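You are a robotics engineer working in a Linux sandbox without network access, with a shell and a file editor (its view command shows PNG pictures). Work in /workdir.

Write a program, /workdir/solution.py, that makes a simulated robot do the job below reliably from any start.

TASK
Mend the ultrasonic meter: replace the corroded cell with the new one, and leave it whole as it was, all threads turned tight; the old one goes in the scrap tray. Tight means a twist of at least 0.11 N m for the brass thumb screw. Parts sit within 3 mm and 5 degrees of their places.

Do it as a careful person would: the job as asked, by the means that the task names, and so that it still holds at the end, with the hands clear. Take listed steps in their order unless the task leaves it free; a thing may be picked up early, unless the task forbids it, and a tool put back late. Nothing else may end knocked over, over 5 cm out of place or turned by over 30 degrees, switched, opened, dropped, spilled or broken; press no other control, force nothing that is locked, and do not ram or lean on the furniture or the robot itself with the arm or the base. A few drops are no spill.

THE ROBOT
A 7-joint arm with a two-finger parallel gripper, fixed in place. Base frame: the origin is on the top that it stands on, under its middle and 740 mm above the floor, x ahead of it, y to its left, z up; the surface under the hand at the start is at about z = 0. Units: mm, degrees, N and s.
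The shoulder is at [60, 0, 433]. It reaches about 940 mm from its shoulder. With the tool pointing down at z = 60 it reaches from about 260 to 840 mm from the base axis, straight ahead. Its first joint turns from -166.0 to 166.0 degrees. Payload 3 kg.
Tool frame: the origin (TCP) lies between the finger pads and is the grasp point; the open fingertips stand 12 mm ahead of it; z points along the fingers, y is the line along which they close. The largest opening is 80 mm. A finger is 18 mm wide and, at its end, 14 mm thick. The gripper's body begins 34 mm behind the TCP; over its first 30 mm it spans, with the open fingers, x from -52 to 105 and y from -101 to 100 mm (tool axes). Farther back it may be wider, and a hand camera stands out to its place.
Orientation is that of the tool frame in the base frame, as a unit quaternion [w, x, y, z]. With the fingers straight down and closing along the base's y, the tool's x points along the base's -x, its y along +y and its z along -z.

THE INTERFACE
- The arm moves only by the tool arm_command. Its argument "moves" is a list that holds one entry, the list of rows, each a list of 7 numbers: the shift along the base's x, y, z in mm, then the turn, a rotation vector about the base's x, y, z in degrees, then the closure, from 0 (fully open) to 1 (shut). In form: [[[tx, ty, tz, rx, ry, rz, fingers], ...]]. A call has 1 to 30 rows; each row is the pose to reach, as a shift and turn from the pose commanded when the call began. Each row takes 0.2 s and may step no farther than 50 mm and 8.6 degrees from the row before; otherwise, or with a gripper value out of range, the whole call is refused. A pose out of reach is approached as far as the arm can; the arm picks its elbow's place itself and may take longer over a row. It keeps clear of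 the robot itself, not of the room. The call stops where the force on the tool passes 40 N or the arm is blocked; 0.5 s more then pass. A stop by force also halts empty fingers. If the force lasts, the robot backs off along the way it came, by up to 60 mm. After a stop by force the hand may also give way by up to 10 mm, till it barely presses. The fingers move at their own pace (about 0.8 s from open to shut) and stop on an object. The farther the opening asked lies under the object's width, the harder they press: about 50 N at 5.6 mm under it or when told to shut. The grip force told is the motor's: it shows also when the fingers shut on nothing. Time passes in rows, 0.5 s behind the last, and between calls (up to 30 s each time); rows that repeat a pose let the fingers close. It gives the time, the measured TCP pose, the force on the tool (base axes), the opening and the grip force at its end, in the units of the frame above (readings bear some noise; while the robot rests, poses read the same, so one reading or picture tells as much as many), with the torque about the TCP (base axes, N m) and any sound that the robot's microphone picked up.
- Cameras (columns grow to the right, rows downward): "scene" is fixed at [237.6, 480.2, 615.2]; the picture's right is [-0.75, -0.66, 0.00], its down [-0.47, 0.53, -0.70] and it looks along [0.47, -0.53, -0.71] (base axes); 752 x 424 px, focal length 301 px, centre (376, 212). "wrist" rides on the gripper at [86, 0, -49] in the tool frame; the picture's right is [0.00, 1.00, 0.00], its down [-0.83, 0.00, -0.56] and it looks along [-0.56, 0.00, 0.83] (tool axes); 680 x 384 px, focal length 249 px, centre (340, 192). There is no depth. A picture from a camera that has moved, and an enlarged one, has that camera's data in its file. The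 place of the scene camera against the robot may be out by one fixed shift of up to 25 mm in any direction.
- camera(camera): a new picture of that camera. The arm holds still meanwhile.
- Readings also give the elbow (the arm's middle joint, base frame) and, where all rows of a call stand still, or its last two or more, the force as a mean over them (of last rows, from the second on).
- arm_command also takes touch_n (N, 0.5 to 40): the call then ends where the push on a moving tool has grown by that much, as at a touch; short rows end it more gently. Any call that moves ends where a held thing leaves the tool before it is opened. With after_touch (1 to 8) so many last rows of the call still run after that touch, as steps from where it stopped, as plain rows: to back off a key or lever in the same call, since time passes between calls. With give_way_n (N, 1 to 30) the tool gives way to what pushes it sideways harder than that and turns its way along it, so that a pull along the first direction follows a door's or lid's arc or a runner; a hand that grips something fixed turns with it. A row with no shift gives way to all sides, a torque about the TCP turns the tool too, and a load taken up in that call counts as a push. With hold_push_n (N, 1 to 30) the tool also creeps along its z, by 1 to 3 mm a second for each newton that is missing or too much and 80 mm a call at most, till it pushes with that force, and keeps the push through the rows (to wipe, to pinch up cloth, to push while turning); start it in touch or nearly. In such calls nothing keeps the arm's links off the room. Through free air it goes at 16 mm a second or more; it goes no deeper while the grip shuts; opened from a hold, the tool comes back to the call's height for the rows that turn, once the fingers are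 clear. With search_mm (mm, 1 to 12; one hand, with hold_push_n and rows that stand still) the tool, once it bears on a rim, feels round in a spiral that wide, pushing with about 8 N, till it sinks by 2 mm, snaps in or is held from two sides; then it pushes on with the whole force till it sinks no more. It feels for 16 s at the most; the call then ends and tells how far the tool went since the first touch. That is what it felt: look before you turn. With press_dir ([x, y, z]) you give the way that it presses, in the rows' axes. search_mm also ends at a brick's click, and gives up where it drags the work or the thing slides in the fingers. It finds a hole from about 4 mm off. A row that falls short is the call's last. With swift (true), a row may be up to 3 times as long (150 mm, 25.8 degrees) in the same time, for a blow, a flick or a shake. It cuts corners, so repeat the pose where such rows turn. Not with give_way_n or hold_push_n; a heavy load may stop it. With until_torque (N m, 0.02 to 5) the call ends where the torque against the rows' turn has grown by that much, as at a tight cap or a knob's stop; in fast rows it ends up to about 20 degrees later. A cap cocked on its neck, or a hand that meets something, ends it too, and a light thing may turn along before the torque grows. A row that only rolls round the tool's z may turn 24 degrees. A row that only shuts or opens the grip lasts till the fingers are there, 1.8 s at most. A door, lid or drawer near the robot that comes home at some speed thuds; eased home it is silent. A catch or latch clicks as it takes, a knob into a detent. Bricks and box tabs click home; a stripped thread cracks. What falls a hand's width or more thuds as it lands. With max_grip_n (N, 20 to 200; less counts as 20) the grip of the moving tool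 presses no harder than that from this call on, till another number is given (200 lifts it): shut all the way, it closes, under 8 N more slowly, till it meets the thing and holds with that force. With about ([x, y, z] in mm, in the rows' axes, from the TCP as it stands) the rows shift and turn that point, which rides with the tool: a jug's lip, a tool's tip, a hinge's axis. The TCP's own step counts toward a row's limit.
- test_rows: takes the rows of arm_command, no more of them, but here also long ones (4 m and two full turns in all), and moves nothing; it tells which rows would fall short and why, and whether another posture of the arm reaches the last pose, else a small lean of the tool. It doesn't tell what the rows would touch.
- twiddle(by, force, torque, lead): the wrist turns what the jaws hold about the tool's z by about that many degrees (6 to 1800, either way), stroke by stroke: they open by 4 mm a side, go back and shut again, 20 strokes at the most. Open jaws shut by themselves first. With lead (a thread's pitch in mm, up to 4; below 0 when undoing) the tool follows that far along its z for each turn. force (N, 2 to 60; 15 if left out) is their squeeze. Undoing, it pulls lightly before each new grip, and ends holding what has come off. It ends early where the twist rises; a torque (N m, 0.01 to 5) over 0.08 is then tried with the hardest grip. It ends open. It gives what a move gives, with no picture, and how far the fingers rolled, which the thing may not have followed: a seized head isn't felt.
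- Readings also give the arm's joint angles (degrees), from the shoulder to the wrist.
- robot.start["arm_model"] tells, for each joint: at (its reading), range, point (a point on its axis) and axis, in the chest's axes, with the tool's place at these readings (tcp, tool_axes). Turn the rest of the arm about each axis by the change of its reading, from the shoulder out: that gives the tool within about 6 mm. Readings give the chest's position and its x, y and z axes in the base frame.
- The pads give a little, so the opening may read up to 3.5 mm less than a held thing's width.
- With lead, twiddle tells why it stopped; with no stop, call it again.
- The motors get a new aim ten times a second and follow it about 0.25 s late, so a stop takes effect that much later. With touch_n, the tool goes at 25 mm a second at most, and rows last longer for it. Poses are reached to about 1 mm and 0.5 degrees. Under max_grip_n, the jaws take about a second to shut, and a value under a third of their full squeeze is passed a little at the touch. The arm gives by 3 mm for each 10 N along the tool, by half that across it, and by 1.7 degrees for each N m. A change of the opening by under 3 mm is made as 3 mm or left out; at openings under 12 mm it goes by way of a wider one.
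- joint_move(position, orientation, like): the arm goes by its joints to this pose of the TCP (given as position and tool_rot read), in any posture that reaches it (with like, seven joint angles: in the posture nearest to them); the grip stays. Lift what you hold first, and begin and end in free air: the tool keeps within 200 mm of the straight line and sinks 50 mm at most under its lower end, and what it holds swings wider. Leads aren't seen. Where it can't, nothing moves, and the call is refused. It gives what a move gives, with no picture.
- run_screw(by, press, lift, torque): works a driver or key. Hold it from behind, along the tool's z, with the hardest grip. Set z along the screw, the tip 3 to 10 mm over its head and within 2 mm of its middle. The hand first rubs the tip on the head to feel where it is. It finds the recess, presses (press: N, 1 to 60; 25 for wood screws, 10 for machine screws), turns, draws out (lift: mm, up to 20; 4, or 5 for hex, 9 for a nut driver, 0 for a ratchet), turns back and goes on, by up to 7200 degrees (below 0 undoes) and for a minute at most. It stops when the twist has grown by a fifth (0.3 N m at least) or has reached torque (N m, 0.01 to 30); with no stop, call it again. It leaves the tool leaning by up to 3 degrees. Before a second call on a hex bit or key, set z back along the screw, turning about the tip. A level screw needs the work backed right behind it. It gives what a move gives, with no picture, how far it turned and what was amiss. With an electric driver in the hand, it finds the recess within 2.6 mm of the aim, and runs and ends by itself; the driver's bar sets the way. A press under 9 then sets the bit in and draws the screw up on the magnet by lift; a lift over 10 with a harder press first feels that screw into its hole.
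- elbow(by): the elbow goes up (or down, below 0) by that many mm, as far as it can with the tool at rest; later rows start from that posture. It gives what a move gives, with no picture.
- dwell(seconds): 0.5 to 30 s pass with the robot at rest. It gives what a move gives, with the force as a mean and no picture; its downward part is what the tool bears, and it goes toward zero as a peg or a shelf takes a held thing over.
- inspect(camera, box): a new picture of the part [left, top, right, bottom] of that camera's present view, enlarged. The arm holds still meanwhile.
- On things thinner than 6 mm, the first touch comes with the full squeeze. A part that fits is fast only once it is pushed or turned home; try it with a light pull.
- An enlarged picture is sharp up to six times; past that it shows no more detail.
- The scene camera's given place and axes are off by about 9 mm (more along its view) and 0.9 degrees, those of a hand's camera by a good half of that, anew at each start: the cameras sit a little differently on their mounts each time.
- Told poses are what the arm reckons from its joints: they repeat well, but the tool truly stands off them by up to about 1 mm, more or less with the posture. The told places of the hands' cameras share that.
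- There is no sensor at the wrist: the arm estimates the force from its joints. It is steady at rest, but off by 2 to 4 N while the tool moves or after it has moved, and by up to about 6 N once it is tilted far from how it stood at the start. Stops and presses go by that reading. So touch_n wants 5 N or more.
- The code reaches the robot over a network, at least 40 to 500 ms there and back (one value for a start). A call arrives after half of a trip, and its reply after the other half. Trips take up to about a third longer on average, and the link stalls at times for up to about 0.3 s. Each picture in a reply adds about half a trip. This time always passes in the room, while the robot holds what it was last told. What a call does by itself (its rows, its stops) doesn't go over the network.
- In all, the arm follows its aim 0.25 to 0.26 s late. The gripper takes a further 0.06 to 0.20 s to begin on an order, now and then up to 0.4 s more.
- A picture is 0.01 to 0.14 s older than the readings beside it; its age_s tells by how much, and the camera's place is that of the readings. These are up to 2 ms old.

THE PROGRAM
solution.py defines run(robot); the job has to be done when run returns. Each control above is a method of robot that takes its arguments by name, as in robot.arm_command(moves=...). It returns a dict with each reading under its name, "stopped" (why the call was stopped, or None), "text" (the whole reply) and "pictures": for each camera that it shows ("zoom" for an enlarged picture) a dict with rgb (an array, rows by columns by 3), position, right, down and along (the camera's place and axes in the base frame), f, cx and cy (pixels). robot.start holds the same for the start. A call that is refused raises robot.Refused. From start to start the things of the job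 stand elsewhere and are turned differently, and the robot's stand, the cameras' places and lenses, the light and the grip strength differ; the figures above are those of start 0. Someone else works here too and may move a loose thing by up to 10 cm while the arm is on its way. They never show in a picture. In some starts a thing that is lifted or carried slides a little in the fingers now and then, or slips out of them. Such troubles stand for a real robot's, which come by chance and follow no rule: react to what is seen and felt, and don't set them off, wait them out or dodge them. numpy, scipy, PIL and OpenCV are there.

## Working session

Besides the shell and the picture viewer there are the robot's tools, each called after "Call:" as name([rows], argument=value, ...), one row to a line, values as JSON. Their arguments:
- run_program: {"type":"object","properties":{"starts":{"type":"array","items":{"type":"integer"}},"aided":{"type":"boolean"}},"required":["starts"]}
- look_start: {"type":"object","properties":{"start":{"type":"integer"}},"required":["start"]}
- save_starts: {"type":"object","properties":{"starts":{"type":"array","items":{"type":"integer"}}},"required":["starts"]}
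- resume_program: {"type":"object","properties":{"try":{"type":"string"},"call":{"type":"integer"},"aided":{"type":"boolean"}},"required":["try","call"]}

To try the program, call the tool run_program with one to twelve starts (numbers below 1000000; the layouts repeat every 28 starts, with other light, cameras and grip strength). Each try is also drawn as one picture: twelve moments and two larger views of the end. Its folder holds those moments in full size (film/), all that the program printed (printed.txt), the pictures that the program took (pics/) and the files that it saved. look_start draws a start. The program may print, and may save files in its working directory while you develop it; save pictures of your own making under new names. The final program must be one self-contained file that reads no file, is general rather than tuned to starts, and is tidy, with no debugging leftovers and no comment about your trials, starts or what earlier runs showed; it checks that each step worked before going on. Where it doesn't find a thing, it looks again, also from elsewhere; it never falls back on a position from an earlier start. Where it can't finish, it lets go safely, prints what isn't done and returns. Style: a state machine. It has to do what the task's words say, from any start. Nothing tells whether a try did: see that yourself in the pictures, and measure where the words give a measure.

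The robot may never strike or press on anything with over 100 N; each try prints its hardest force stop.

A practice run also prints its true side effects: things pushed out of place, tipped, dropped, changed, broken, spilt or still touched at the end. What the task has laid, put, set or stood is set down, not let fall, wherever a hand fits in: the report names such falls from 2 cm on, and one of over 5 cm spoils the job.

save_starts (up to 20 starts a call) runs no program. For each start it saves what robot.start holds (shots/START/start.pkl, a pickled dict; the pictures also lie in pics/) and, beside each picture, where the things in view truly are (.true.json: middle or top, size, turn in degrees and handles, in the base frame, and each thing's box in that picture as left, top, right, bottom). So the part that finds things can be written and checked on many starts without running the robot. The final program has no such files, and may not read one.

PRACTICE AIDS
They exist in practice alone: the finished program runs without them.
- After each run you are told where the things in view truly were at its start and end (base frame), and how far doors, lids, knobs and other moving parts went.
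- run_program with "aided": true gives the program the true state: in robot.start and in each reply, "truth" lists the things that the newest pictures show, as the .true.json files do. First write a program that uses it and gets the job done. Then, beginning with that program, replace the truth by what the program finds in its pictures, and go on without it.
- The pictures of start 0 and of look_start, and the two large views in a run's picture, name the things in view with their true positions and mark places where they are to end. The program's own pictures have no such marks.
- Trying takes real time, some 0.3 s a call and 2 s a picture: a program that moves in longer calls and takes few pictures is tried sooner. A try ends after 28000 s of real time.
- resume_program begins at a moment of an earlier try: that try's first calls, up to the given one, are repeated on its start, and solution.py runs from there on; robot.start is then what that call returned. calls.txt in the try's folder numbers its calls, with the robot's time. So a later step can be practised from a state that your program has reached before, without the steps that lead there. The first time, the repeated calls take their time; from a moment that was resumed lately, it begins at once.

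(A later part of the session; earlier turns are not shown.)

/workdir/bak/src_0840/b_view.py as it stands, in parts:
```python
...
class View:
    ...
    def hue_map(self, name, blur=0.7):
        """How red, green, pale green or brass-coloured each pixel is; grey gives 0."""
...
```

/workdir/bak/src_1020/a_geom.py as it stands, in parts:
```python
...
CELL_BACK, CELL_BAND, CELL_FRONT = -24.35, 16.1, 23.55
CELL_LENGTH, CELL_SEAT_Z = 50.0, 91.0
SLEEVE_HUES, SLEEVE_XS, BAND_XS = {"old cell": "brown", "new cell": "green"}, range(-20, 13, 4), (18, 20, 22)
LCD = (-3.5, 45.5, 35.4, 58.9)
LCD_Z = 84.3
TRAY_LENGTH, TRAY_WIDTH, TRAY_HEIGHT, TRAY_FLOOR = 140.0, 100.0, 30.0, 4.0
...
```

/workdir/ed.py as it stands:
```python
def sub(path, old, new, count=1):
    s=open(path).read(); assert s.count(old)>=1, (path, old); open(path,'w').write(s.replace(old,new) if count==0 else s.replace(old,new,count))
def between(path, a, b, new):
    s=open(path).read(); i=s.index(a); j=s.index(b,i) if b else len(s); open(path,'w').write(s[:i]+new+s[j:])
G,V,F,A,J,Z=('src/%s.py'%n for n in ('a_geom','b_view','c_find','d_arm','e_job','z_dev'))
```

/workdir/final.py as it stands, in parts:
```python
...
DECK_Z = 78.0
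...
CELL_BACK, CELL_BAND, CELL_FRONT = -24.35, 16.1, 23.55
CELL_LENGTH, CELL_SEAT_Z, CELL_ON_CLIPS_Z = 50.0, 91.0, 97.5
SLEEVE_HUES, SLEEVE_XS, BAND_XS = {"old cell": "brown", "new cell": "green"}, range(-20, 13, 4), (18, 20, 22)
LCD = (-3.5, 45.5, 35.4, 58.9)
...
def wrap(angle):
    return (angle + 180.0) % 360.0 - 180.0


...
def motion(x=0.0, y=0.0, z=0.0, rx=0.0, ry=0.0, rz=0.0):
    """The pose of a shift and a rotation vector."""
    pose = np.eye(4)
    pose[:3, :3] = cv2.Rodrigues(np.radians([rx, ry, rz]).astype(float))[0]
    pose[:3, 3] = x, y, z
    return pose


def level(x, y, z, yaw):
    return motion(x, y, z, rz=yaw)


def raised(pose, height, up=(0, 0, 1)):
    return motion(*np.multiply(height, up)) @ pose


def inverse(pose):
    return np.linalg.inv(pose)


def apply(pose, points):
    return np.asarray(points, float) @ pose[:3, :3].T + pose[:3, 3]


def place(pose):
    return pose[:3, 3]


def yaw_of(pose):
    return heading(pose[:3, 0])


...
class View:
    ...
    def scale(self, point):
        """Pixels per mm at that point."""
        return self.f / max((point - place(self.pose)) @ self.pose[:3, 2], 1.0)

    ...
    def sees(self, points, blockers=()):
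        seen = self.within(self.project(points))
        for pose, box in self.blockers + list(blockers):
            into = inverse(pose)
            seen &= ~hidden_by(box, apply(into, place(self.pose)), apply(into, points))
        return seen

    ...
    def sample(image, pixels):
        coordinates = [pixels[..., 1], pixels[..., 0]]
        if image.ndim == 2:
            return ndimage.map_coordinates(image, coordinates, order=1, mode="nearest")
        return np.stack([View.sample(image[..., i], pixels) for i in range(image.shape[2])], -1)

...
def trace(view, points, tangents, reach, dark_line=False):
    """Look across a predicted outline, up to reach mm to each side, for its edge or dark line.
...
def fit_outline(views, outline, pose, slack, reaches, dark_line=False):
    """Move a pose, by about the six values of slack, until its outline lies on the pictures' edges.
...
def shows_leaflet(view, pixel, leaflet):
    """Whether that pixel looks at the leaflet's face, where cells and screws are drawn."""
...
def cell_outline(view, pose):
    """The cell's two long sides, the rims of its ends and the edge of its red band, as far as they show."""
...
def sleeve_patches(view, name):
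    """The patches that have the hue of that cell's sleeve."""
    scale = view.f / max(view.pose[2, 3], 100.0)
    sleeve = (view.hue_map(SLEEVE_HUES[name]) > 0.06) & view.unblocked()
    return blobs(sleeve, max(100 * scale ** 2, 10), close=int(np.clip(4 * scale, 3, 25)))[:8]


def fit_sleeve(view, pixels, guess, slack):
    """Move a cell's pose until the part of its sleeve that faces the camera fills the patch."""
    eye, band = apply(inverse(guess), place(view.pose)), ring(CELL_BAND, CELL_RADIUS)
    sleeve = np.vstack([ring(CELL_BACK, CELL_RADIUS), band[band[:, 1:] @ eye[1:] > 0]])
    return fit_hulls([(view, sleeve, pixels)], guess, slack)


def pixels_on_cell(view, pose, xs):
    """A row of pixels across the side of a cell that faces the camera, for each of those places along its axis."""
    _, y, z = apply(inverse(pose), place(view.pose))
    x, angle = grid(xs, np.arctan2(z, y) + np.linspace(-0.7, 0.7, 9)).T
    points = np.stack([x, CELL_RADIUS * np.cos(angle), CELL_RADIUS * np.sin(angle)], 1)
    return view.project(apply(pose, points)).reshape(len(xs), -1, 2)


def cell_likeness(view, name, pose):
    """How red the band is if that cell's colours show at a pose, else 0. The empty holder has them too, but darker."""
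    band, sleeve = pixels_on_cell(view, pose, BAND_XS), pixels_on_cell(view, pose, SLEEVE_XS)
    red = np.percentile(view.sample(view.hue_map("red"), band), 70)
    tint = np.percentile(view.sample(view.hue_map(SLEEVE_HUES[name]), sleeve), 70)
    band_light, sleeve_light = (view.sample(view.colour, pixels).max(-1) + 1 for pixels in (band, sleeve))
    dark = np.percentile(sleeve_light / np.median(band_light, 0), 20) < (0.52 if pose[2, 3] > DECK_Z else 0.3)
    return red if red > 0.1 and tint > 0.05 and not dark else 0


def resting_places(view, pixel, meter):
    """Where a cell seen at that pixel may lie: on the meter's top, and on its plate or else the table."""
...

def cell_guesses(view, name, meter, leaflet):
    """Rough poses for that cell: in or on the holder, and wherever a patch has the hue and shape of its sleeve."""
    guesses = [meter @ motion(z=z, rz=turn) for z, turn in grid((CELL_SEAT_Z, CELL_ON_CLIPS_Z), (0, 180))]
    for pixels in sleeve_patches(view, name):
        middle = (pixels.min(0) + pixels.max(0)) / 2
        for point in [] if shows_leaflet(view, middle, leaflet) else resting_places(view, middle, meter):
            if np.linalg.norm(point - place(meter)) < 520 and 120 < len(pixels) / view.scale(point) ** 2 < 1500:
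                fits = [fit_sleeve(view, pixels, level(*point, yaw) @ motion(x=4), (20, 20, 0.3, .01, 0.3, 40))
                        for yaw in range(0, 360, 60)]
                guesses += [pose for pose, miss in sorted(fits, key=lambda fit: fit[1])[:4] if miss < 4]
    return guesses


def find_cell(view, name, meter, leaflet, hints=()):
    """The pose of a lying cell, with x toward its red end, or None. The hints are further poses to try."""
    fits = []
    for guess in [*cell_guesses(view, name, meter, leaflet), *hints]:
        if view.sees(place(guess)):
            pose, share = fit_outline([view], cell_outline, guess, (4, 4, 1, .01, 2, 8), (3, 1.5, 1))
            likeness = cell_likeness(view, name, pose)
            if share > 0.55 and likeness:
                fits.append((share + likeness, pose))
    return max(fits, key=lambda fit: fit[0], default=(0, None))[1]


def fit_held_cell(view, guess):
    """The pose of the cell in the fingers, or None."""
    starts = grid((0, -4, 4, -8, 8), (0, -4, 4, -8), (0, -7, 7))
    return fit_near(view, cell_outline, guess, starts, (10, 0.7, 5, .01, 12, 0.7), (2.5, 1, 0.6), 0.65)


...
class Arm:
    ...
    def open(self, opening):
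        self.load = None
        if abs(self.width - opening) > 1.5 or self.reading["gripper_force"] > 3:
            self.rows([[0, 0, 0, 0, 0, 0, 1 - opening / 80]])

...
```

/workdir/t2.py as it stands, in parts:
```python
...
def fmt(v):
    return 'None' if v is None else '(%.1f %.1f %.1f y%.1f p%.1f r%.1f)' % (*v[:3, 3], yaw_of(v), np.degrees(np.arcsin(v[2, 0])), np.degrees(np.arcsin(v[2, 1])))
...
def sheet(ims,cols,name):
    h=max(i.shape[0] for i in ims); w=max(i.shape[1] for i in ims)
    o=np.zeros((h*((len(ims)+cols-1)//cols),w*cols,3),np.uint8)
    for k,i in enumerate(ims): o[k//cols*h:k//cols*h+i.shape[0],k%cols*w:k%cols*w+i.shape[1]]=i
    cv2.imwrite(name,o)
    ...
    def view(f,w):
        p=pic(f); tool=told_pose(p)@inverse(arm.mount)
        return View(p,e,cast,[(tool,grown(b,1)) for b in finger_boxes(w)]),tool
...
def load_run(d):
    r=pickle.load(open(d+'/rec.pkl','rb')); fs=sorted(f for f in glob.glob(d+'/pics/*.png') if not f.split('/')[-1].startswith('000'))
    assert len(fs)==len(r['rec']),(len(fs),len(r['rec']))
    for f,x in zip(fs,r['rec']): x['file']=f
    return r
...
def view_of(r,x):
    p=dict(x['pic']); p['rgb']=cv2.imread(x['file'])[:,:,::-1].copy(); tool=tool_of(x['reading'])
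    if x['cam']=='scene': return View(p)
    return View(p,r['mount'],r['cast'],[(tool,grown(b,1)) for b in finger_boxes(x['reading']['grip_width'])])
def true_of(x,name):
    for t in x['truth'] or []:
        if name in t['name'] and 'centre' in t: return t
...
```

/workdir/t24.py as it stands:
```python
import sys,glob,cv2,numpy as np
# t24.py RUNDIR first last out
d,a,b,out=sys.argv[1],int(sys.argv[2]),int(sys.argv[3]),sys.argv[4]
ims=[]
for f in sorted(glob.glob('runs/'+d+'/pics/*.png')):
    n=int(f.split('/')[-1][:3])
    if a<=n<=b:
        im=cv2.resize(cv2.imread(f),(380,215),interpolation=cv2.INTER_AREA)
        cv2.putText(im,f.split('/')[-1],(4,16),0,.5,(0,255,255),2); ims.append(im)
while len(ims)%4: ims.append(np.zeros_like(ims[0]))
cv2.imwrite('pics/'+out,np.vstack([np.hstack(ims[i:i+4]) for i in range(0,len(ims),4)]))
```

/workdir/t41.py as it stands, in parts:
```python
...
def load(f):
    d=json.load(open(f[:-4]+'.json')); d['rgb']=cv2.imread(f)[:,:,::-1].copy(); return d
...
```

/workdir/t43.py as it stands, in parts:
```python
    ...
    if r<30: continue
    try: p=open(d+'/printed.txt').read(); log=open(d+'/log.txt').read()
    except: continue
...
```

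```bash
cd /workdir; cat t9.py; cat t2.py | head -60
```

```text
from t2 import *
import os
old={}
exec(''.join(open(f'bak/src_1020/{n}.py').read() for n in ('a_geom','b_view','c_find')),old)
runs=[d for d in sorted(glob.glob('runs/*')) if os.path.exists(d+'/rec.pkl') and d.split('/')[1][:3] in sys.argv[1].split(',')]
tot=Counter()
for d in runs:
    try: r=load_run(d)
    except Exception as e: print(d,e); continue
    k_=0
    for x in r['rec']:
        if x['state'] not in ('survey','fetch_cell','check_tray','check_cell','bin_old_cell') or x['truth'] is None: continue
        if x['state']=='survey' and x['kind']=='inspect': continue
        k_+=1
        if k_>20: break
        v=view_of(r,x)
        for name,key in (('new cell','new cell'),('old cell','corroded')):
            if name=='old cell' and x['state']=='bin_old_cell': continue
            t=true_of(x,key); out=[]
            for f in (old['find_cell'],find_cell):
                t0=time.time(); c=f(v,name,r['meter'],r['leaflet']); dt=time.time()-t0
                if c is None: out.append('miss' if t else 'none')
                elif t is None: out.append('FALSE'+fmt(c))
                else:
                    e=place(c)-t['centre']; ea=wrap(yaw_of(c)-t['yaw'])
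                    out.append('ok' if np.linalg.norm(e)<4 and abs(ea)<8 else 'off%s %.0f'%(np.round(e),ea))
            tot[(name,x['state'],out[0][:3],out[1][:3])]+=1
            if out[1][:3]!=out[0][:3] and out[1] not in ('ok','none'): print(x['file'],x['state'],name,out,'%.1fs'%dt)
for k in sorted(tot): print(k,tot[k])
import time,pickle,json,glob,sys
exec(''.join(open(f'src/{n}.py').read() for n in ('a_geom','b_view','c_find','d_arm')))
def fmt(v):
    return 'None' if v is None else '(%.1f %.1f %.1f y%.1f p%.1f r%.1f)' % (*v[:3, 3], yaw_of(v), np.degrees(np.arcsin(v[2, 0])), np.degrees(np.arcsin(v[2, 1])))
def pic(f):
    p=json.load(open(f[:-4]+'.json')); p['rgb']=cv2.imread(f)[:,:,::-1].copy(); return p
def draw(view,outline,pose,im=None,col=(0,0,255)):
    im=view.rgb[:,:,::-1].copy() if im is None else im
    if pose is not None:
        p,_=outline(view,pose)
        for u in view.project(apply(pose,p)): cv2.circle(im,(int(round(u[0]*8)),int(round(u[1]*8))),10,col,-1,cv2.LINE_AA,3)
    return im
def sheet(ims,cols,name):
    h=max(i.shape[0] for i in ims); w=max(i.shape[1] for i in ims)
    o=np.zeros((h*((len(ims)+cols-1)//cols),w*cols,3),np.uint8)
    for k,i in enumerate(ims): o[k//cols*h:k//cols*h+i.shape[0],k%cols*w:k%cols*w+i.shape[1]]=i
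    cv2.imwrite(name,o)
def label(im,t): cv2.putText(im,t,(4,16),0,.55,(0,255,255),2); return im
if __name__=='__x__':
    e=np.array([2.78,-2.79,-6.75,-0.3,-0.29,-0.29]); meter=level(540.3,192.2,0,179.6)
    d=pickle.load(open('shots/0/start.pkl','rb'))
    class R: start=d
    arm=Arm(R); cast=colour_cast(d['pictures']['wrist']['rgb'])
    def view(f,w):
        p=pic(f); tool=told_pose(p)@inverse(arm.mount)
        return View(p,e,cast,[(tool,grown(b,1)) for b in finger_boxes(w)]),tool
    ims=[]
    for f,w in (('runs/011_start0/pics/142_zoom.png',30),('runs/011_start0/pics/168_wrist.png',56),('runs/008_start0/pics/077_zoom.png',60),('runs/011_start0/pics/172_wrist.png',26)):
        v,tool=view(f,w); t=time.time(); c=find_cell(v,'green',meter,None)
        c2,sh=fit_outline([v],cell_outline,c,(3,3,2,.01,4,5),(2,1)) if c is not None else (None,0)
        print(f,fmt(c),fmt(c2),sh,time.time()-t); ims.append(draw(v,cell_outline,c2))
    for f,w in (('runs/011_start0/pics/142_zoom.png',30),('runs/008_start0/pics/072_wrist.png',60),('runs/008_start0/pics/075_zoom.png',60),('runs/011_start0/pics/168_wrist.png',56)):
        v,tool=view(f,w); t=time.time(); c=find_cover(v,meter); print(f,fmt(c),time.time()-t); ims.append(draw(v,cover_outline,c))
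    for f in ('runs/011_start0/pics/148_zoom.png','runs/011_start0/pics/152_zoom.png','runs/011_start0/pics/164_zoom.png'):
        v,tool=view(f,44.4); t=time.time(); c=fit_held_cover(v,tool@DOWN@motion(z=-23)); print(f,fmt(tool),fmt(c),time.time()-t); ims.append(draw(v,cover_outline,c))
    v,tool=view('runs/009_start0/pics/096_zoom.png',16.6); c=fit_held_cell(v,'brass',tool@DOWN@motion(z=-3)); print(fmt(tool),fmt(c)); ims.append(draw(v,cell_outline,c))
    v,tool=view('runs/009_start0/pics/104_wrist.png',40); print(fmt(find_tray(v)))
    sheet(ims,3,'pics/t.png')
def load_run(d):
    r=pickle.load(open(d+'/rec.pkl','rb')); fs=sorted(f for f in glob.glob(d+'/pics/*.png') if not f.split('/')[-1].startswith('000'))
    assert len(fs)==len(r['rec']),(len(fs),len(r['rec']))
    for f,x in zip(fs,r['rec']): x['file']=f
    return r
def tool_of(reading):
    w,x,y,z=reading['tool_rot']; p=np.eye(4); p[:3,:3]=Rotation.from_quat([x,y,z,w]).as_matrix(); p[:3,3]=reading['position']; return p
def view_of(r,x):
    p=dict(x['pic']); p['rgb']=cv2.imread(x['file'])[:,:,::-1].copy(); tool=tool_of(x['reading'])
    if x['cam']=='scene': return View(p)
    return View(p,r['mount'],r['cast'],[(tool,grown(b,1)) for b in finger_boxes(x['reading']['grip_width'])])
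def true_of(x,name):
    for t in x['truth'] or []:
        if name in t['name'] and 'centre' in t: return t
def wire(view,pose,box,im,col=(0,255,0)):
    c=view.project(apply(pose,corners_of(box)))
    for i in range(8):
        for b in (1,2,4):
            if not i&b: cv2.line(im,tuple(int(round(v*8)) for v in c[i]),tuple(int(round(v*8)) for v in c[i|b]),col,1,cv2.LINE_AA,3)
    return im
```

```bash
cd /workdir && cat > t45.py <<'E'
from t2 import *
r=load_run('runs/107_start8016'); ims=[]
for x in [x for x in r['rec'] if x['state']=='fetch_cell' and x['kind']=='inspect'][1:7]:
    v=view_of(r,x); t=true_of(x,'new cell'); g=level(*t['centre'],t['yaw'])
    pose,share=fit_outline([v],cell_outline,g,(4,4,1,.01,2,8),(3,1.5,1))
    p,tg=cell_outline(v,pose); found,n,good=trace(v,apply(pose,p),tg@pose[:3,:3].T,1)
    print(x['file'][-12:],fmt(pose),round(share,2),cell_likeness(v,'new cell',pose),good.mean(),v.scale(place(pose)))
    im=v.rgb[:,:,::-1].copy()
    for u,ok in zip(found,good): cv2.circle(im,tuple(int(c) for c in u),2,(0,255,255) if ok else (0,0,255),-1)
    ims.append(im)
sheet(ims,2,'pics/x.png')
E
python3 t45.py
```

```text
161_zoom.png (369.7 -46.0 9.1 y-173.6 p0.1 r0.0) 0.82 0.40488964 0.9180327868852459 3.7152277620253766
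174_zoom.png (381.4 -38.5 9.4 y-173.9 p0.1 r-0.0) 0.93 0 1.0 3.7215636326267343
178_zoom.png (381.7 -38.7 9.8 y-174.0 p0.3 r-0.0) 0.98 0 1.0 3.6356894967309166
183_zoom.png (381.9 -38.3 9.4 y-174.1 p-0.1 r-0.0) 0.87 0 1.0 3.5509878678808975
188_zoom.png (381.6 -38.5 9.4 y-174.0 p0.1 r-0.0) 0.97 0 1.0 3.6461997572762086
193_zoom.png (381.6 -38.6 9.6 y-174.0 p0.2 r-0.0) 0.9 0 1.0 3.7090834567064896
```

View /workdir/pics/x.png

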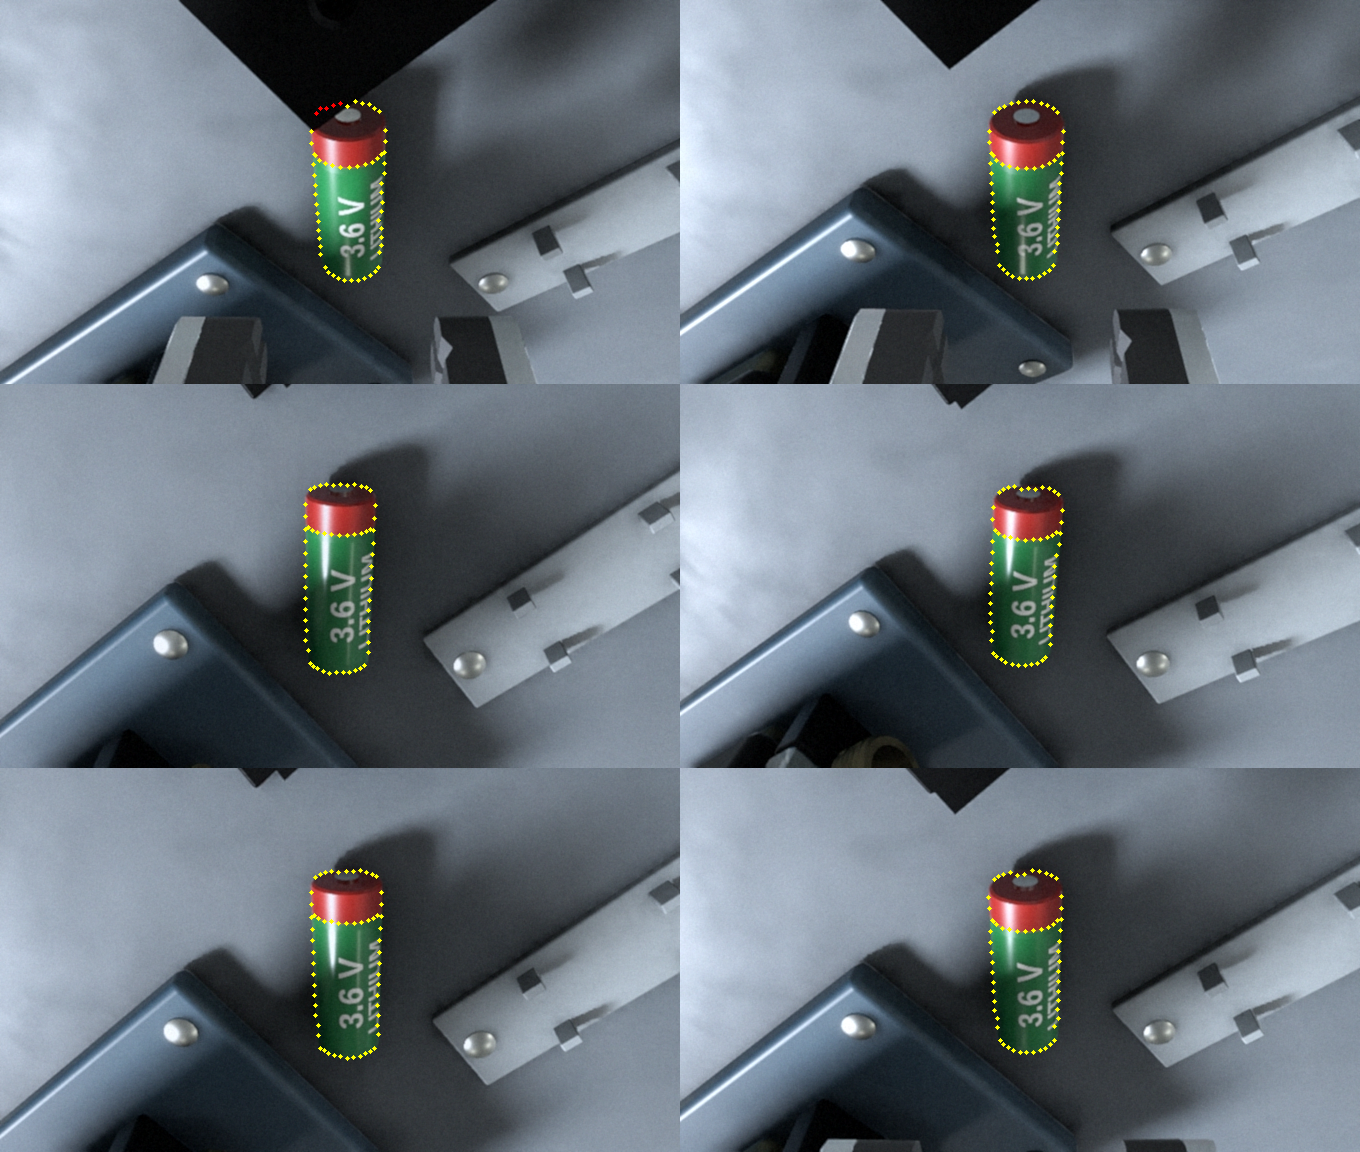

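```bash
cd /workdir && nproc && cat > t46.py <<'E'
from t2 import *
import os, multiprocessing as mp
def parts(view,name,pose):
    band, sleeve = pixels_on_cell(view, pose, BAND_XS), pixels_on_cell(view, pose, SLEEVE_XS)
    red = np.percentile(view.sample(view.hue_map("red"), band), 70)
    tint = np.percentile(view.sample(view.hue_map(SLEEVE_HUES[name]), sleeve), 70)
    bl, sl = (view.sample(view.colour, pixels).max(-1) + 1 for pixels in (band, sleeve))
    return red,tint,np.percentile(sl / np.median(bl, 0), 20)
def one(d):
    out=[]
    try: r=load_run(d)
    except Exception as e: return out
    k_=0
    for x in r['rec']:
        if x['state'] not in ('survey','fetch_cell','check_cell') or x['truth'] is None: continue
        if x['state']=='survey' and x['kind']=='inspect': continue
        k_+=1
        if k_>16: break
        v=view_of(r,x)
        for name,key in (('new cell','new cell'),('old cell','corroded')):
            if name=='old cell' and x['state']!='fetch_cell': continue
            t=true_of(x,key)
            for g in cell_guesses(v,name,r['meter'],r['leaflet']):
                if not v.sees(place(g)): continue
                pose,share=fit_outline([v],cell_outline,g,(4,4,1,.01,2,8),(3,1.5,1))
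                red,tint,dark=parts(v,name,pose)
                if share>.45 and red>.05 and tint>.02:
                    e=np.inf if t is None else np.linalg.norm(place(pose)-t['centre']); ea=np.inf if t is None else abs(wrap(yaw_of(pose)-t['yaw']))
                    out.append(dict(f=x['file'],state=x['state'],name=name,share=share,red=red,tint=tint,dark=dark,e=e,ea=ea,loc=apply(inverse(r['meter']),place(pose))))
    return out
if __name__=='__main__':
    cv2.setNumThreads(1)
    runs=[d for d in sorted(glob.glob('runs/*')) if os.path.exists(d+'/rec.pkl') and int(d.split('/')[1][:3])>=int(sys.argv[1])]
    print(len(runs))
    with mp.Pool(os.cpu_count()) as p: res=sum(p.map(one,runs,1),[])
    pickle.dump(res,open('t46.pkl','wb'))
E
OMP_NUM_THREADS=1 OPENBLAS_NUM_THREADS=1 timeout 570 python3 t46.py 70; ls -la t46.pkl
```

```text
2
139
-rw-r--r-- 1 agent agent 489647 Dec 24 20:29 t46.pkl
```

```bash
cd /workdir && python3 - <<'E'
import pickle,numpy as np
R=pickle.load(open('t46.pkl','rb'))
P=[r for r in R if r['share']>.55 and r['red']>.1 and r['tint']>.05]
for low in (True,False):
    S=[r for r in P if (r['loc'][2]<78)==low]
    T=[r for r in S if r['e']<6 and r['ea']<10]; F=[r for r in S if r['e']>15]
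    print('low' if low else 'high',len(T),len(F))
    print(' true dark',np.round(np.percentile([r['dark'] for r in T],[0,.5,1,2,5,25,50]),2))
    print(' false dark',np.round(np.percentile([r['dark'] for r in F],[0,25,50,75,95,99,100]),2) if F else None)
    if low:
        seen=set()
        for r in F:
            if r['f'] in seen: continue
            seen.add(r['f']); print('   F',r['f'][5:],r['name'],np.round([r['share'],r['red'],r['tint'],r['dark'],r['e']],2),np.round(r['loc']))
    else:
        seen=set()
        for r in sorted(T,key=lambda r:r['dark'])[:12]: print('   T',r['f'][5:],r['name'],np.round([r['share'],r['red'],r['tint'],r['dark'],r['e']],2),np.round(r['loc']))
        for r in sorted(F,key=lambda r:-r['dark'])[:25]: print('   F',r['f'][5:],r['name'],np.round([r['share'],r['red'],r['tint'],r['dark'],r['e']],2),np.round(r['loc']))
E
```

```text
low 1718 3
 true dark [0.23 0.27 0.35 0.46 0.62 0.72 0.76]
 false dark [0.67 1.15 1.63 1.64 1.65 1.65 1.65]
   F 074_start2020/pics/142_zoom.png old cell [ 0.57  0.21  0.14  1.65 15.32] [-244.  120.    9.]
   F 102_start8021/pics/142_wrist.png old cell [ 0.63  0.14  0.27  0.67 50.04] [-201.  163.   11.]
high 171 65
 true dark [0.56 0.58 0.59 0.62 0.64 0.7  0.73]
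 false dark [0.1  0.2  0.29 0.38 0.71 0.82 0.83]
   T 074_start2017/pics/211_zoom.png new cell [0.56 0.4  0.17 0.56 4.47] [-1. -0. 95.]
   T 073_start2011/pics/184_zoom.png new cell [0.57 0.38 0.16 0.58 5.52] [-0.  0. 96.]
   T 099_start6009/pics/167_zoom.png new cell [0.56 0.35 0.18 0.59 2.49] [ 1.  1. 90.]
   T 070_start1017/pics/167_zoom.png new cell [0.92 0.42 0.19 0.62 1.04] [-0. -0. 91.]
   T 073_start2011/pics/161_zoom.png new cell [0.85 0.39 0.17 0.63 0.94] [-0.  0. 97.]
   T 073_start2011/pics/161_zoom.png new cell [0.9  0.39 0.17 0.63 0.53] [ 0.  0. 97.]
   T 074_start2017/pics/211_zoom.png new cell [0.92 0.39 0.18 0.63 0.95] [ 0. -0. 92.]
   T 073_start2007/pics/204_zoom.png new cell [0.79 0.41 0.17 0.63 1.16] [ 0. -0. 92.]
   T 073_start2000/pics/218_zoom.png new cell [0.77 0.39 0.18 0.64 0.9 ] [ 1. -0. 92.]
   T 073_start2003/pics/136_wrist.png old cell [0.75 0.37 0.2  0.64 1.19] [-14.  22.  92.]
   T 073_start2003/pics/136_wrist.png old cell [0.75 0.37 0.2  0.64 1.24] [-14.  22.  92.]
   T 099_start17/pics/167_zoom.png new cell [0.61 0.4  0.2  0.64 4.24] [ 3.  2. 89.]
   F 074_start2012/pics/181_wrist.png new cell [  0.66   0.36   0.13   0.83 125.12] [  7. -22.  90.]
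   F 107_start8035/pics/154_wrist.png old cell [ 0.62  0.37  0.2   0.81 15.09] [ 1. 19. 90.]
   F 079_start190/pics/145_wrist.png new cell [5.6000e-01 3.1000e-01 9.0000e-02 7.9000e-01 1.6714e+02] [ 1.  9. 91.]
   F 079_start190/pics/145_wrist.png new cell [5.7000e-01 3.8000e-01 9.0000e-02 7.2000e-01 1.6657e+02] [  1. -11.  92.]
   F 107_start8035/pics/168_wrist.png new cell [6.100e-01 2.900e-01 1.000e-01 6.900e-01 1.761e+02] [  1. -11.  92.]
   F 107_start8028/pics/157_wrist.png new cell [5.6000e-01 3.7000e-01 8.0000e-02 6.1000e-01 2.4757e+02] [ 1.  8. 91.]
   F 073_start2010/pics/143_wrist.png new cell [5.9000e-01 1.0000e-01 1.1000e-01 5.7000e-01 1.7144e+02] [ 1. -0. 97.]
   F 073_start2010/pics/145_wrist.png new cell [7.5000e-01 3.1000e-01 9.0000e-02 5.6000e-01 1.6843e+02] [ 1. -2. 92.]
   F 073_start2010/pics/145_wrist.png new cell [7.2000e-01 3.3000e-01 9.0000e-02 5.6000e-01 1.7134e+02] [ 0.  0. 96.]
   F 079_start190/pics/145_wrist.png new cell [8.0000e-01 3.7000e-01 9.0000e-02 5.2000e-01 1.6702e+02] [ 1. -8. 92.]
   F 073_start2000/pics/140_wrist.png new cell [7.8000e-01 3.4000e-01 1.2000e-01 4.6000e-01 1.7382e+02] [ 0.  0. 96.]
   F 073_start2000/pics/140_wrist.png new cell [7.8000e-01 3.0000e-01 1.2000e-01 4.6000e-01 1.7147e+02] [ 1.  1. 92.]
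   F 107_start8028/pics/167_wrist.png new cell [5.7000e-01 2.8000e-01 7.0000e-02 4.5000e-01 2.3679e+02] [ 7. 19. 92.]
   F 074_start2017/pics/171_wrist.png new cell [7.7000e-01 2.6000e-01 8.0000e-02 4.2000e-01 1.4138e+02] [-0.  1. 98.]
   F 107_start8014/pics/187_wrist.png new cell [8.2000e-01 3.8000e-01 1.0000e-01 3.9000e-01 9.3592e+02] [ 1.  4. 93.]
   F 107_start8014/pics/187_wrist.png new cell [8.400e-01 3.800e-01 1.000e-01 3.900e-01 9.362e+02] [ 1.  4. 93.]
   F 074_start2017/pics/171_wrist.png new cell [6.7000e-01 2.8000e-01 8.0000e-02 3.8000e-01 1.3757e+02] [ 2.  2. 92.]
   F 074_start2017/pics/171_wrist.png new cell [6.9000e-01 3.0000e-01 8.0000e-02 3.7000e-01 1.3734e+02] [ 2.  3. 91.]
   F 074_start2017/pics/171_wrist.png new cell [6.7000e-01 2.9000e-01 8.0000e-02 3.7000e-01 1.3737e+02] [ 2.  3. 92.]
   F 107_start8012/pics/176_wrist.png new cell [7.200e-01 4.100e-01 1.100e-01 3.700e-01 1.877e+02] [ 1. -4. 92.]
   F 107_start8014/pics/187_wrist.png new cell [7.5000e-01 3.8000e-01 1.1000e-01 3.6000e-01 9.3017e+02] [ 1. -8. 93.]
   F 107_start8014/pics/187_wrist.png new cell [7.5000e-01 3.8000e-01 1.1000e-01 3.6000e-01 9.3017e+02] [ 1. -8. 93.]
   F 079_start190/pics/145_wrist.png new cell [7.5000e-01 3.4000e-01 9.0000e-02 3.5000e-01 1.7157e+02] [-0.  4. 98.]
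   F 074_start2013/pics/161_wrist.png new cell [7.5000e-01 3.9000e-01 1.0000e-01 3.5000e-01 1.6908e+02] [ 1.  6. 93.]
   F 107_start8033/pics/172_wrist.png new cell [ 0.62  0.4   0.11  0.34 96.24] [ 1.  3. 92.]
```

```bash
cd /workdir && python3 - <<'E'
import pickle,numpy as np
R=pickle.load(open('t46.pkl','rb'))
P=[r for r in R if r['share']>.55 and r['red']>.1 and r['tint']>.05 and r['loc'][2]>=78]
for name in ('new cell','old cell'):
    T=[r for r in P if r['name']==name and r['e']<6 and r['ea']<10]; F=[r for r in P if r['name']==name and r['e']>15]
    print(name,len(T),len(F))
    for k in ('tint','dark','share'):
        print('  ',k,'T',np.round(np.percentile([r[k] for r in T],[0,2,10,50,100]),3),'F',np.round(np.percentile([r[k] for r in F],[0,50,90,98,100]),3) if F else None)
P=[r for r in R if r['share']>.55 and r['red']>.1 and r['tint']>.05 and r['loc'][2]<78 and r['e']<6 and r['ea']<10]
for name in ('new cell','old cell'):
    for kind in ('wrist','zoom'):
        T=[r for r in P if r['name']==name and kind in r['f']]
        print(name,kind,len(T),'tint',np.round(np.percentile([r['tint'] for r in T],[0,2,10,50,100]),3),'red',np.round(np.percentile([r['red'] for r in T],[0,2,10,50,100]),3))
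E
grep -n "fetch_cell\|find_cell\|DROP\|plan_cell" runs/107_start8028/log.txt | cut -c1-200 | head -24;  grep -n "fetch_cell\|find_cell\|DROP\|plan_cell" runs/107_start8035/log.txt | cut -c1-200 | head -14; python3 t24.py 107_start8028 130 150 x.png;  python3 t24.py 107_start8035 130 160 y.png; python3 -c "
import cv2,numpy as np
cv2.imwrite('pics/x.png',np.vstack([cv2.imread('pics/x.png')[:430],cv2.imread('pics/y.png')[:430]]))"
```

```text
new cell 159 64
   tint T [0.131 0.137 0.16  0.176 0.209] F [0.062 0.107 0.128 0.136 0.136]
   dark T [0.562 0.623 0.653 0.726 1.945] F [0.099 0.288 0.561 0.772 0.827]
   share T [0.557 0.574 0.652 0.787 0.918] F [0.557 0.705 0.803 0.82  0.836]
old cell 12 1
   tint T [0.138 0.142 0.155 0.193 0.21 ] F [0.197 0.197 0.197 0.197 0.197]
   dark T [0.639 0.639 0.648 0.739 0.774] F [0.814 0.814 0.814 0.814 0.814]
   share T [0.623 0.623 0.626 0.754 0.869] F [0.623 0.623 0.623 0.623 0.623]
new cell wrist 1032 tint [0.069 0.089 0.11  0.144 0.206] red [0.166 0.195 0.241 0.309 0.414]
new cell zoom 495 tint [0.075 0.12  0.15  0.177 0.22 ] red [0.233 0.256 0.321 0.366 0.434]
old cell wrist 126 tint [0.089 0.098 0.113 0.167 0.237] red [0.108 0.117 0.233 0.326 0.409]
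old cell zoom 65 tint [0.13  0.131 0.15  0.192 0.238] red [0.27  0.271 0.305 0.37  0.442]
7:  36.4 find_cell (408.4 43.0 10.4 y-3.8 p0.5 r0.1)   TRUE new cell [408.0, 41.0, 9.0] y-4.0 t0
25:     DROP old cell [611.5, 248.7, 131.7]
28: 241.1 == fetch_cell (call 110)
29: 242.6 find_cell None   TRUE oded cell [553.0, 247.0, 100.0] y-176.0 t24
30: 246.2 find_cell (539.2 244.8 97.5 y-176.9 p1.7 r-0.0)   TRUE oded cell [553.0, 247.0, 100.0] y-176.0 t24
31: 246.2 plan_cell_grasp (539.2 244.8 97.5 y-176.9 p1.7 r-0.0) cost 5.5 op 25 w 18 tool (539.3 244.8 102.0 y-176.9 p1.7 r0.0)   TRUE oded cell [553.0, 247.0, 100.0] y-176.0 t24
32: 252.9 find_cell None   TRUE oded cell [553.0, 247.0, 100.0] y-176.0 t24
33: 252.9 == fetch_cell (call 117)
34: 256.2 find_cell None   TRUE oded cell [553.0, 247.0, 100.0] y-176.0 t24
35: 260.1 find_cell None   TRUE oded cell [553.0, 247.0, 100.0] y-176.0 t24
36: 265.8 find_cell None   TRUE oded cell [553.0, 247.0, 100.0] y-176.0 t24
37: 271.4 find_cell None   TRUE oded cell [553.0, 247.0, 100.0] y-176.0 t24
38: 274.9 find_cell (541.6 247.3 97.6 y-176.2 p0.9 r-0.0)   TRUE oded cell [553.0, 247.0, 100.0] y-176.0 t24
39: 274.9 plan_cell_grasp (541.6 247.3 97.6 y-176.2 p0.9 r-0.0) cost 5.5 op 25 w 18 tool (541.7 247.3 102.1 y-176.2 p0.9 r0.0)   TRUE oded cell [553.0, 247.0, 100.0] y-176.0 t24
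40: 278.8 find_cell None   TRUE oded cell [553.0, 247.0, 100.0] y-176.0 t24
41: 278.8 == fetch_cell (call 129)
42: 281.8 find_cell None   TRUE oded cell [553.0, 247.0, 100.0] y-176.0 t24
43: 291.5 find_cell None   TRUE oded cell [553.0, 247.0, 100.0] y-176.0 t24
44: 297.7 find_cell None   TRUE oded cell [553.0, 247.0, 100.0] y-176.0 t24
45: 303.2 find_cell None   TRUE oded cell [553.0, 247.0, 100.0] y-176.0 t24
46: 306.9 find_cell None   TRUE oded cell [553.0, 247.0, 100.0] y-176.0 t24
47: 313.1 find_cell None   TRUE oded cell [553.0, 247.0, 100.0] y-176.0 t24
48: 318.7 find_cell None   TRUE oded cell [553.0, 247.0, 100.0] y-176.0 t24
49: 329.8 find_cell None   TRUE oded cell [553.0, 247.0, 100.0] y-176.0 t24
7:  33.5 find_cell None   TRUE new cell [386.0, 216.0, 12.0] y95.0 t7
8:  33.5 find_cell (385.8 215.3 10.2 y96.7 p4.0 r0.0)   TRUE new cell [386.0, 216.0, 12.0] y95.0 t7
26:     DROP old cell [611.4, 248.4, 130.4]
29: 237.9 == fetch_cell (call 109)
30: 239.4 find_cell (532.8 221.0 91.1 y91.9 p0.8 r0.0)   TRUE oded cell [533.0, 224.0, 104.0] y92.0 t87
31: 239.4 plan_cell_grasp (532.8 221.0 91.1 y91.9 p0.8 r0.0) none   TRUE oded cell [533.0, 224.0, 104.0] y92.0 t87
32: 255.3 find_cell None   TRUE oded cell [533.0, 224.0, 104.0] y92.0 t87
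33: 255.3 == fetch_cell (call 114)
34: 258.6 find_cell (540.3 223.2 91.0 y124.1 p-3.9 r-0.2)   TRUE oded cell [533.0, 224.0, 104.0] y92.0 t87
35: 258.6 plan_cell_grasp (540.3 223.2 91.0 y124.1 p-3.9 r-0.2) none   TRUE oded cell [533.0, 224.0, 104.0] y92.0 t87
36: 271.4 find_cell None   TRUE oded cell [533.0, 224.0, 104.0] y92.0 t87
37: 271.4 == fetch_cell (call 118)
38: 273.9 find_cell (539.8 223.1 90.9 y121.2 p-3.4 r-0.0)   TRUE oded cell [533.0, 224.0, 104.0] y92.0 t87
39: 273.9 plan_cell_grasp (539.8 223.1 90.9 y121.2 p-3.4 r-0.0) none   TRUE oded cell [533.0, 224.0, 104.0] y92.0 t87
```

View /workdir/pics/x.png

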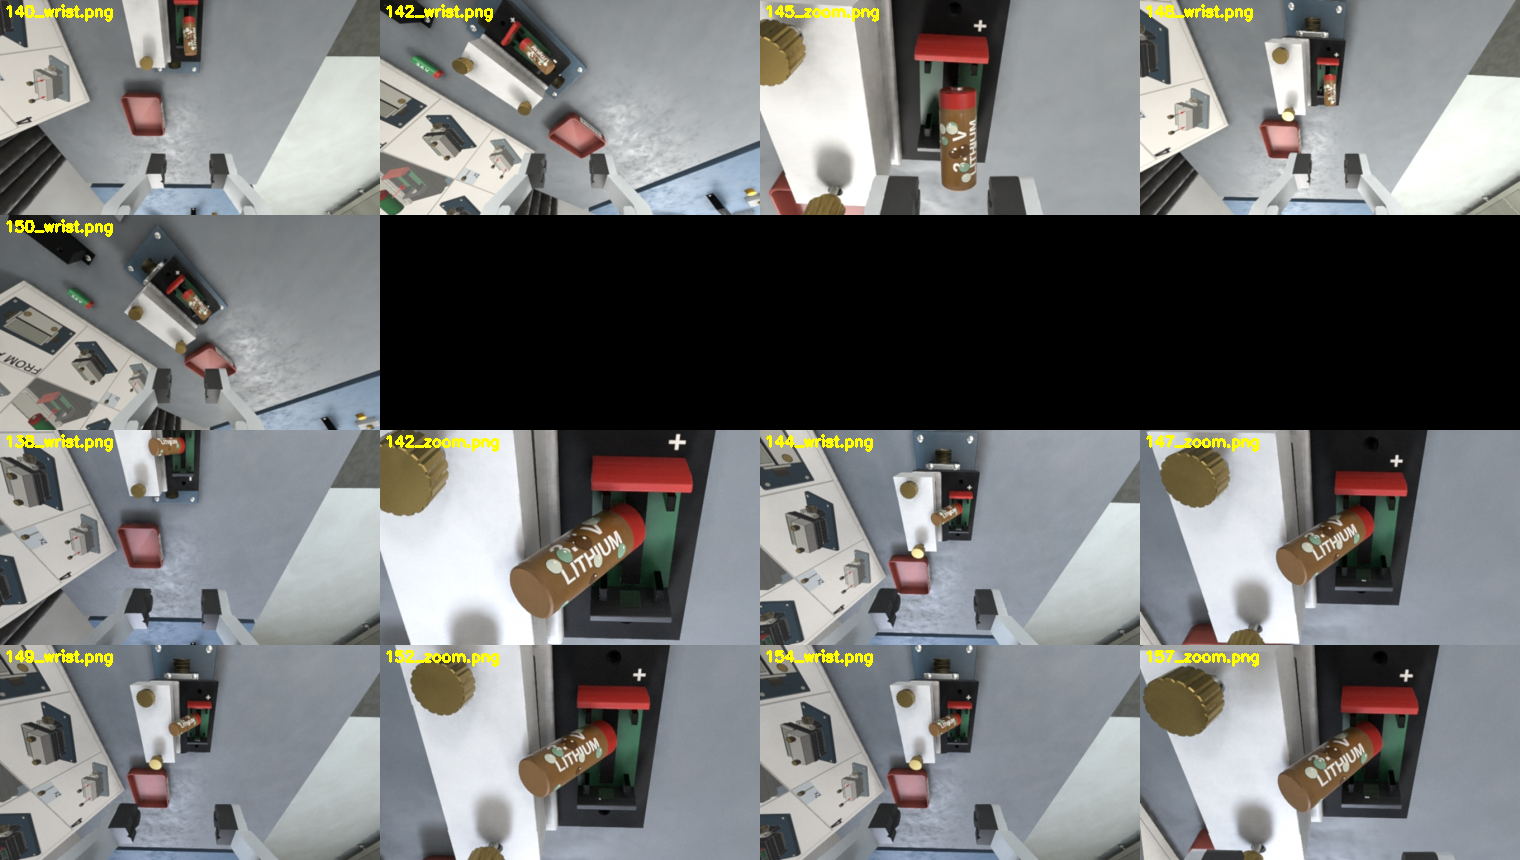

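```bash
cd /workdir && mkdir -p bak/src_2030 && cp src/*.py bak/src_2030/ && python3 - <<'E'
from ed import *
sub(F,'''    dark = np.percentile(sleeve_light / np.median(band_light, 0), 20) < (0.52 if pose[2, 3] > DECK_Z else 0.3)
    return red if red > 0.1 and tint > 0.05 and not dark else 0
''','''    dull = tint < 0.15 and np.percentile(sleeve_light / np.median(band_light, 0), 20) < 0.52
    return red if red > 0.1 and tint > 0.05 and not (dull and pose[2, 3] > DECK_Z) else 0
''')
sub(F,"The empty holder has them too, but darker.","The empty holder has them too, but duller.")
between(F,'def cell_guesses','def fit_held_cell','''def cell_guesses(view, name, meter, leaflet):
    """Rough poses for that cell: in or on the holder, and wherever a patch has the hue and shape of its sleeve."""
    guesses = [meter @ motion(x, 0, z, ry=pitch) @ motion(rz=turn) for x, z, pitch in HOLDER_RESTS for turn in (0, 180)]
    for pixels in sleeve_patches(view, name):
        middle = (pixels.min(0) + pixels.max(0)) / 2
        for point in [] if shows_leaflet(view, middle, leaflet) else resting_places(view, middle, meter):
            if np.linalg.norm(point - place(meter)) < 520 and 120 < len(pixels) / view.scale(point) ** 2 < 1500:
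                for pitch, rise, play in ((0, 0, 0.3), (-35, 10, 8), (35, 10, 8))[:3 if point[2] > DECK_Z else 1]:
                    fits = [fit_sleeve(view, pixels, raised(level(*point, yaw), rise) @ motion(x=4, ry=pitch),
                                       (20, 20, play, .01, play, 40)) for yaw in range(0, 360, 60)]
                    guesses += [pose for pose, miss in sorted(fits, key=lambda fit: fit[1])[:4] if miss < 4]
    return guesses


def find_cell(view, name, meter, leaflet, hints=()):
    """The pose of a lying cell, with x toward its red end, or None. The hints are further poses to try."""
    fits = []
    for guess in [*cell_guesses(view, name, meter, leaflet), *hints]:
        if view.sees(place(guess)):
            tipped = abs(guess[2, 0]) > 0.15
            slack = (4, 4, 4, .01, 8, 8) if tipped else (4, 4, 1, .01, 2, 8)
            pose, share = fit_outline([view], cell_outline, guess, slack, (3, 1.5, 1))
            likeness = cell_likeness(view, name, pose)
            if share > 0.55 + 0.1 * tipped and likeness:
                fits.append((share + likeness - 0.1 * tipped, pose))
    return max(fits, key=lambda fit: fit[0], default=(0, None))[1]


''')
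sub(G,"CELL_LENGTH, CELL_SEAT_Z, CELL_ON_CLIPS_Z = 50.0, 91.0, 97.5\n","""CELL_LENGTH, CELL_SEAT_Z = 50.0, 91.0
# x, z and pitch of a cell in the holder: pressed home, lying on the clips, or with one end on a post
HOLDER_RESTS = [(0, CELL_SEAT_Z, 0), (0, 97.5, 0), (-5, 103, 15), (5, 103, -15), (-13, 100, 24), (13, 100, -24)]
""")
E
grep -n CELL_ON_CLIPS src/*.py; cat > t47.py <<'E'
from t2 import *
import os, multiprocessing as mp
old={}
exec(''.join(open(f'bak/src_2030/{n}.py').read() for n in ('a_geom','b_view','c_find')),old)
def one(d):
    res=[]
    try: r=load_run(d)
    except Exception as e: return res
    k_=0
    for x in r['rec']:
        if x['state'] not in ('survey','fetch_cell','check_cell') or x['truth'] is None: continue
        if x['state']=='survey' and x['kind']=='inspect': continue
        k_+=1
        if k_>18: break
        v=view_of(r,x)
        for name,key in (('new cell','new cell'),('old cell','corroded')):
            if name=='old cell' and (x['state']!='fetch_cell' or 'drop old' not in open(d+'/printed.txt').read()): continue
            t=true_of(x,key); out=[]
            for f in (old['find_cell'],find_cell):
                t0=time.time(); c=f(v,name,r['meter'],r['leaflet']); dt=time.time()-t0
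                if c is None: out.append('miss' if t else 'none')
                elif t is None: out.append('FALSE'+fmt(c))
                else:
                    e=place(c)-t['centre']; ea=wrap(yaw_of(c)-t['yaw'])
                    out.append(('ok ' if np.linalg.norm(e)<4 and abs(ea)<8 else 'near' if np.linalg.norm(e)<12 and abs(ea)<20 else 'off' if np.linalg.norm(e)<30 else 'FALSE')+'%s %.0f p%.0f'%(np.round(e),ea,np.degrees(np.arcsin(c[2,0]))))
            res.append((x['file'],x['state'],name,out,dt))
    return res
if __name__=='__main__':
    cv2.setNumThreads(1)
    runs=[d for p in sys.argv[1:] for d in sorted(glob.glob('runs/'+p+'*')) if os.path.exists(d+'/rec.pkl')]
    with mp.Pool(2) as p: res=sum(p.map(one,runs,1),[])
    tot=Counter((n,s,o[0][:3],o[1][:3]) for f,s,n,o,dt in res)
    for f,s,n,o,dt in res:
        if o[0][:3]!=o[1][:3] or o[1][:3] in('FAL','off'): print(f[5:].replace('/pics/',' '),n,o)
    for k in sorted(tot): print(k,tot[k])
    print('time',np.percentile([r[4] for r in res],[50,90,100]))
E
OMP_NUM_THREADS=1 OPENBLAS_NUM_THREADS=1 timeout 570 python3 t47.py 107
```

```text
107_start8014 187_wrist.png new cell ['miss', 'FALSE[ 345. -276.  834.] -111 p24']
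107_start8014 189_wrist.png new cell ['miss', 'FALSE[ 340. -259.  814.] -117 p-22']
107_start8016 174_zoom.png new cell ['miss', 'ok [ 0. -1.  0.] 0 p0']
107_start8016 178_zoom.png new cell ['miss', 'ok [ 1. -1.  1.] 0 p0']
107_start8016 183_zoom.png new cell ['miss', 'ok [ 1. -0.  1.] -0 p-0']
107_start8016 188_zoom.png new cell ['miss', 'ok [ 1. -1.  1.] 0 p0']
107_start8016 193_zoom.png new cell ['miss', 'ok [ 0. -1.  1.] 0 p0']
107_start8028 142_wrist.png old cell ['off[-14.  -2.  -2.] -1 p2', 'off[-14.  -2.  -2.] -1 p2']
107_start8028 148_wrist.png new cell ['miss', 'FALSE[138. 214.  18.] 15 p-68']
107_start8028 148_wrist.png old cell ['miss', 'ok [-1. -1.  1.] 8 p-19']
107_start8028 152_wrist.png old cell ['miss', 'off[ -6. -11.  24.] 12 p5']
107_start8028 155_wrist.png old cell ['miss', 'FALSE[ 9.  7. 39.] -2 p-7']
107_start8028 157_wrist.png old cell ['near[-11.   0.  -2.] -0 p1', 'FALSE[13.  4. 70.] 1 p23']
107_start8028 161_wrist.png old cell ['miss', 'off[-11.  -7.  -0.] -1 p-14']
107_start8028 167_wrist.png old cell ['miss', 'FALSE[ -6. -12.  28.] 18 p22']
107_start8028 169_wrist.png old cell ['miss', 'FALSE[ 8.  6. 33.] -11 p42']
107_start8028 172_wrist.png old cell ['miss', 'FALSE[13.  3. 68.] 2 p24']
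107_start8028 174_wrist.png old cell ['miss', 'near[ 0. -1.  7.] -1 p-23']
107_start8035 138_wrist.png old cell ['off[ -0.  -3. -13.] -0 p1', 'off[ -0.  -3. -13.] -0 p1']
107_start8035 144_wrist.png old cell ['off[  7.  -1. -13.] 32 p-4', 'off[  7.  -1. -13.] 32 p-4']
107_start8035 149_wrist.png old cell ['off[  7.  -1. -13.] 29 p-3', 'off[  7.  -1. -13.] 29 p-3']
107_start8035 154_wrist.png old cell ['off[  6.  -1. -14.] 26 p-3', 'off[  6.  -1. -14.] 26 p-3']
107_start8035 161_wrist.png old cell ['miss', 'off[-5.  7. 14.] 14 p-7']
107_start8035 168_wrist.png new cell ['FALSE[153.  36.  80.] 71 p-1', 'FALSE[153.  36.  80.] 71 p-1']
('new cell', 'check_cell', 'ok ', 'ok ') 8
('new cell', 'fetch_cell', 'FAL', 'FAL') 1
('new cell', 'fetch_cell', 'mis', 'FAL') 3
('new cell', 'fetch_cell', 'mis', 'mis') 42
('new cell', 'fetch_cell', 'mis', 'ok ') 5
('new cell', 'fetch_cell', 'nea', 'nea') 1
('new cell', 'fetch_cell', 'ok ', 'ok ') 61
('new cell', 'survey', 'mis', 'mis') 9
('new cell', 'survey', 'ok ', 'ok ') 27
('old cell', 'fetch_cell', 'mis', 'FAL') 4
('old cell', 'fetch_cell', 'mis', 'mis') 47
('old cell', 'fetch_cell', 'mis', 'nea') 1
('old cell', 'fetch_cell', 'mis', 'off') 3
('old cell', 'fetch_cell', 'mis', 'ok ') 1
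('old cell', 'fetch_cell', 'nea', 'FAL') 1
('old cell', 'fetch_cell', 'nea', 'nea') 2
('old cell', 'fetch_cell', 'non', 'non') 29
('old cell', 'fetch_cell', 'off', 'off') 5
('old cell', 'fetch_cell', 'ok ', 'ok ') 20
time [1.23173237 3.37980666 5.21891403]
```

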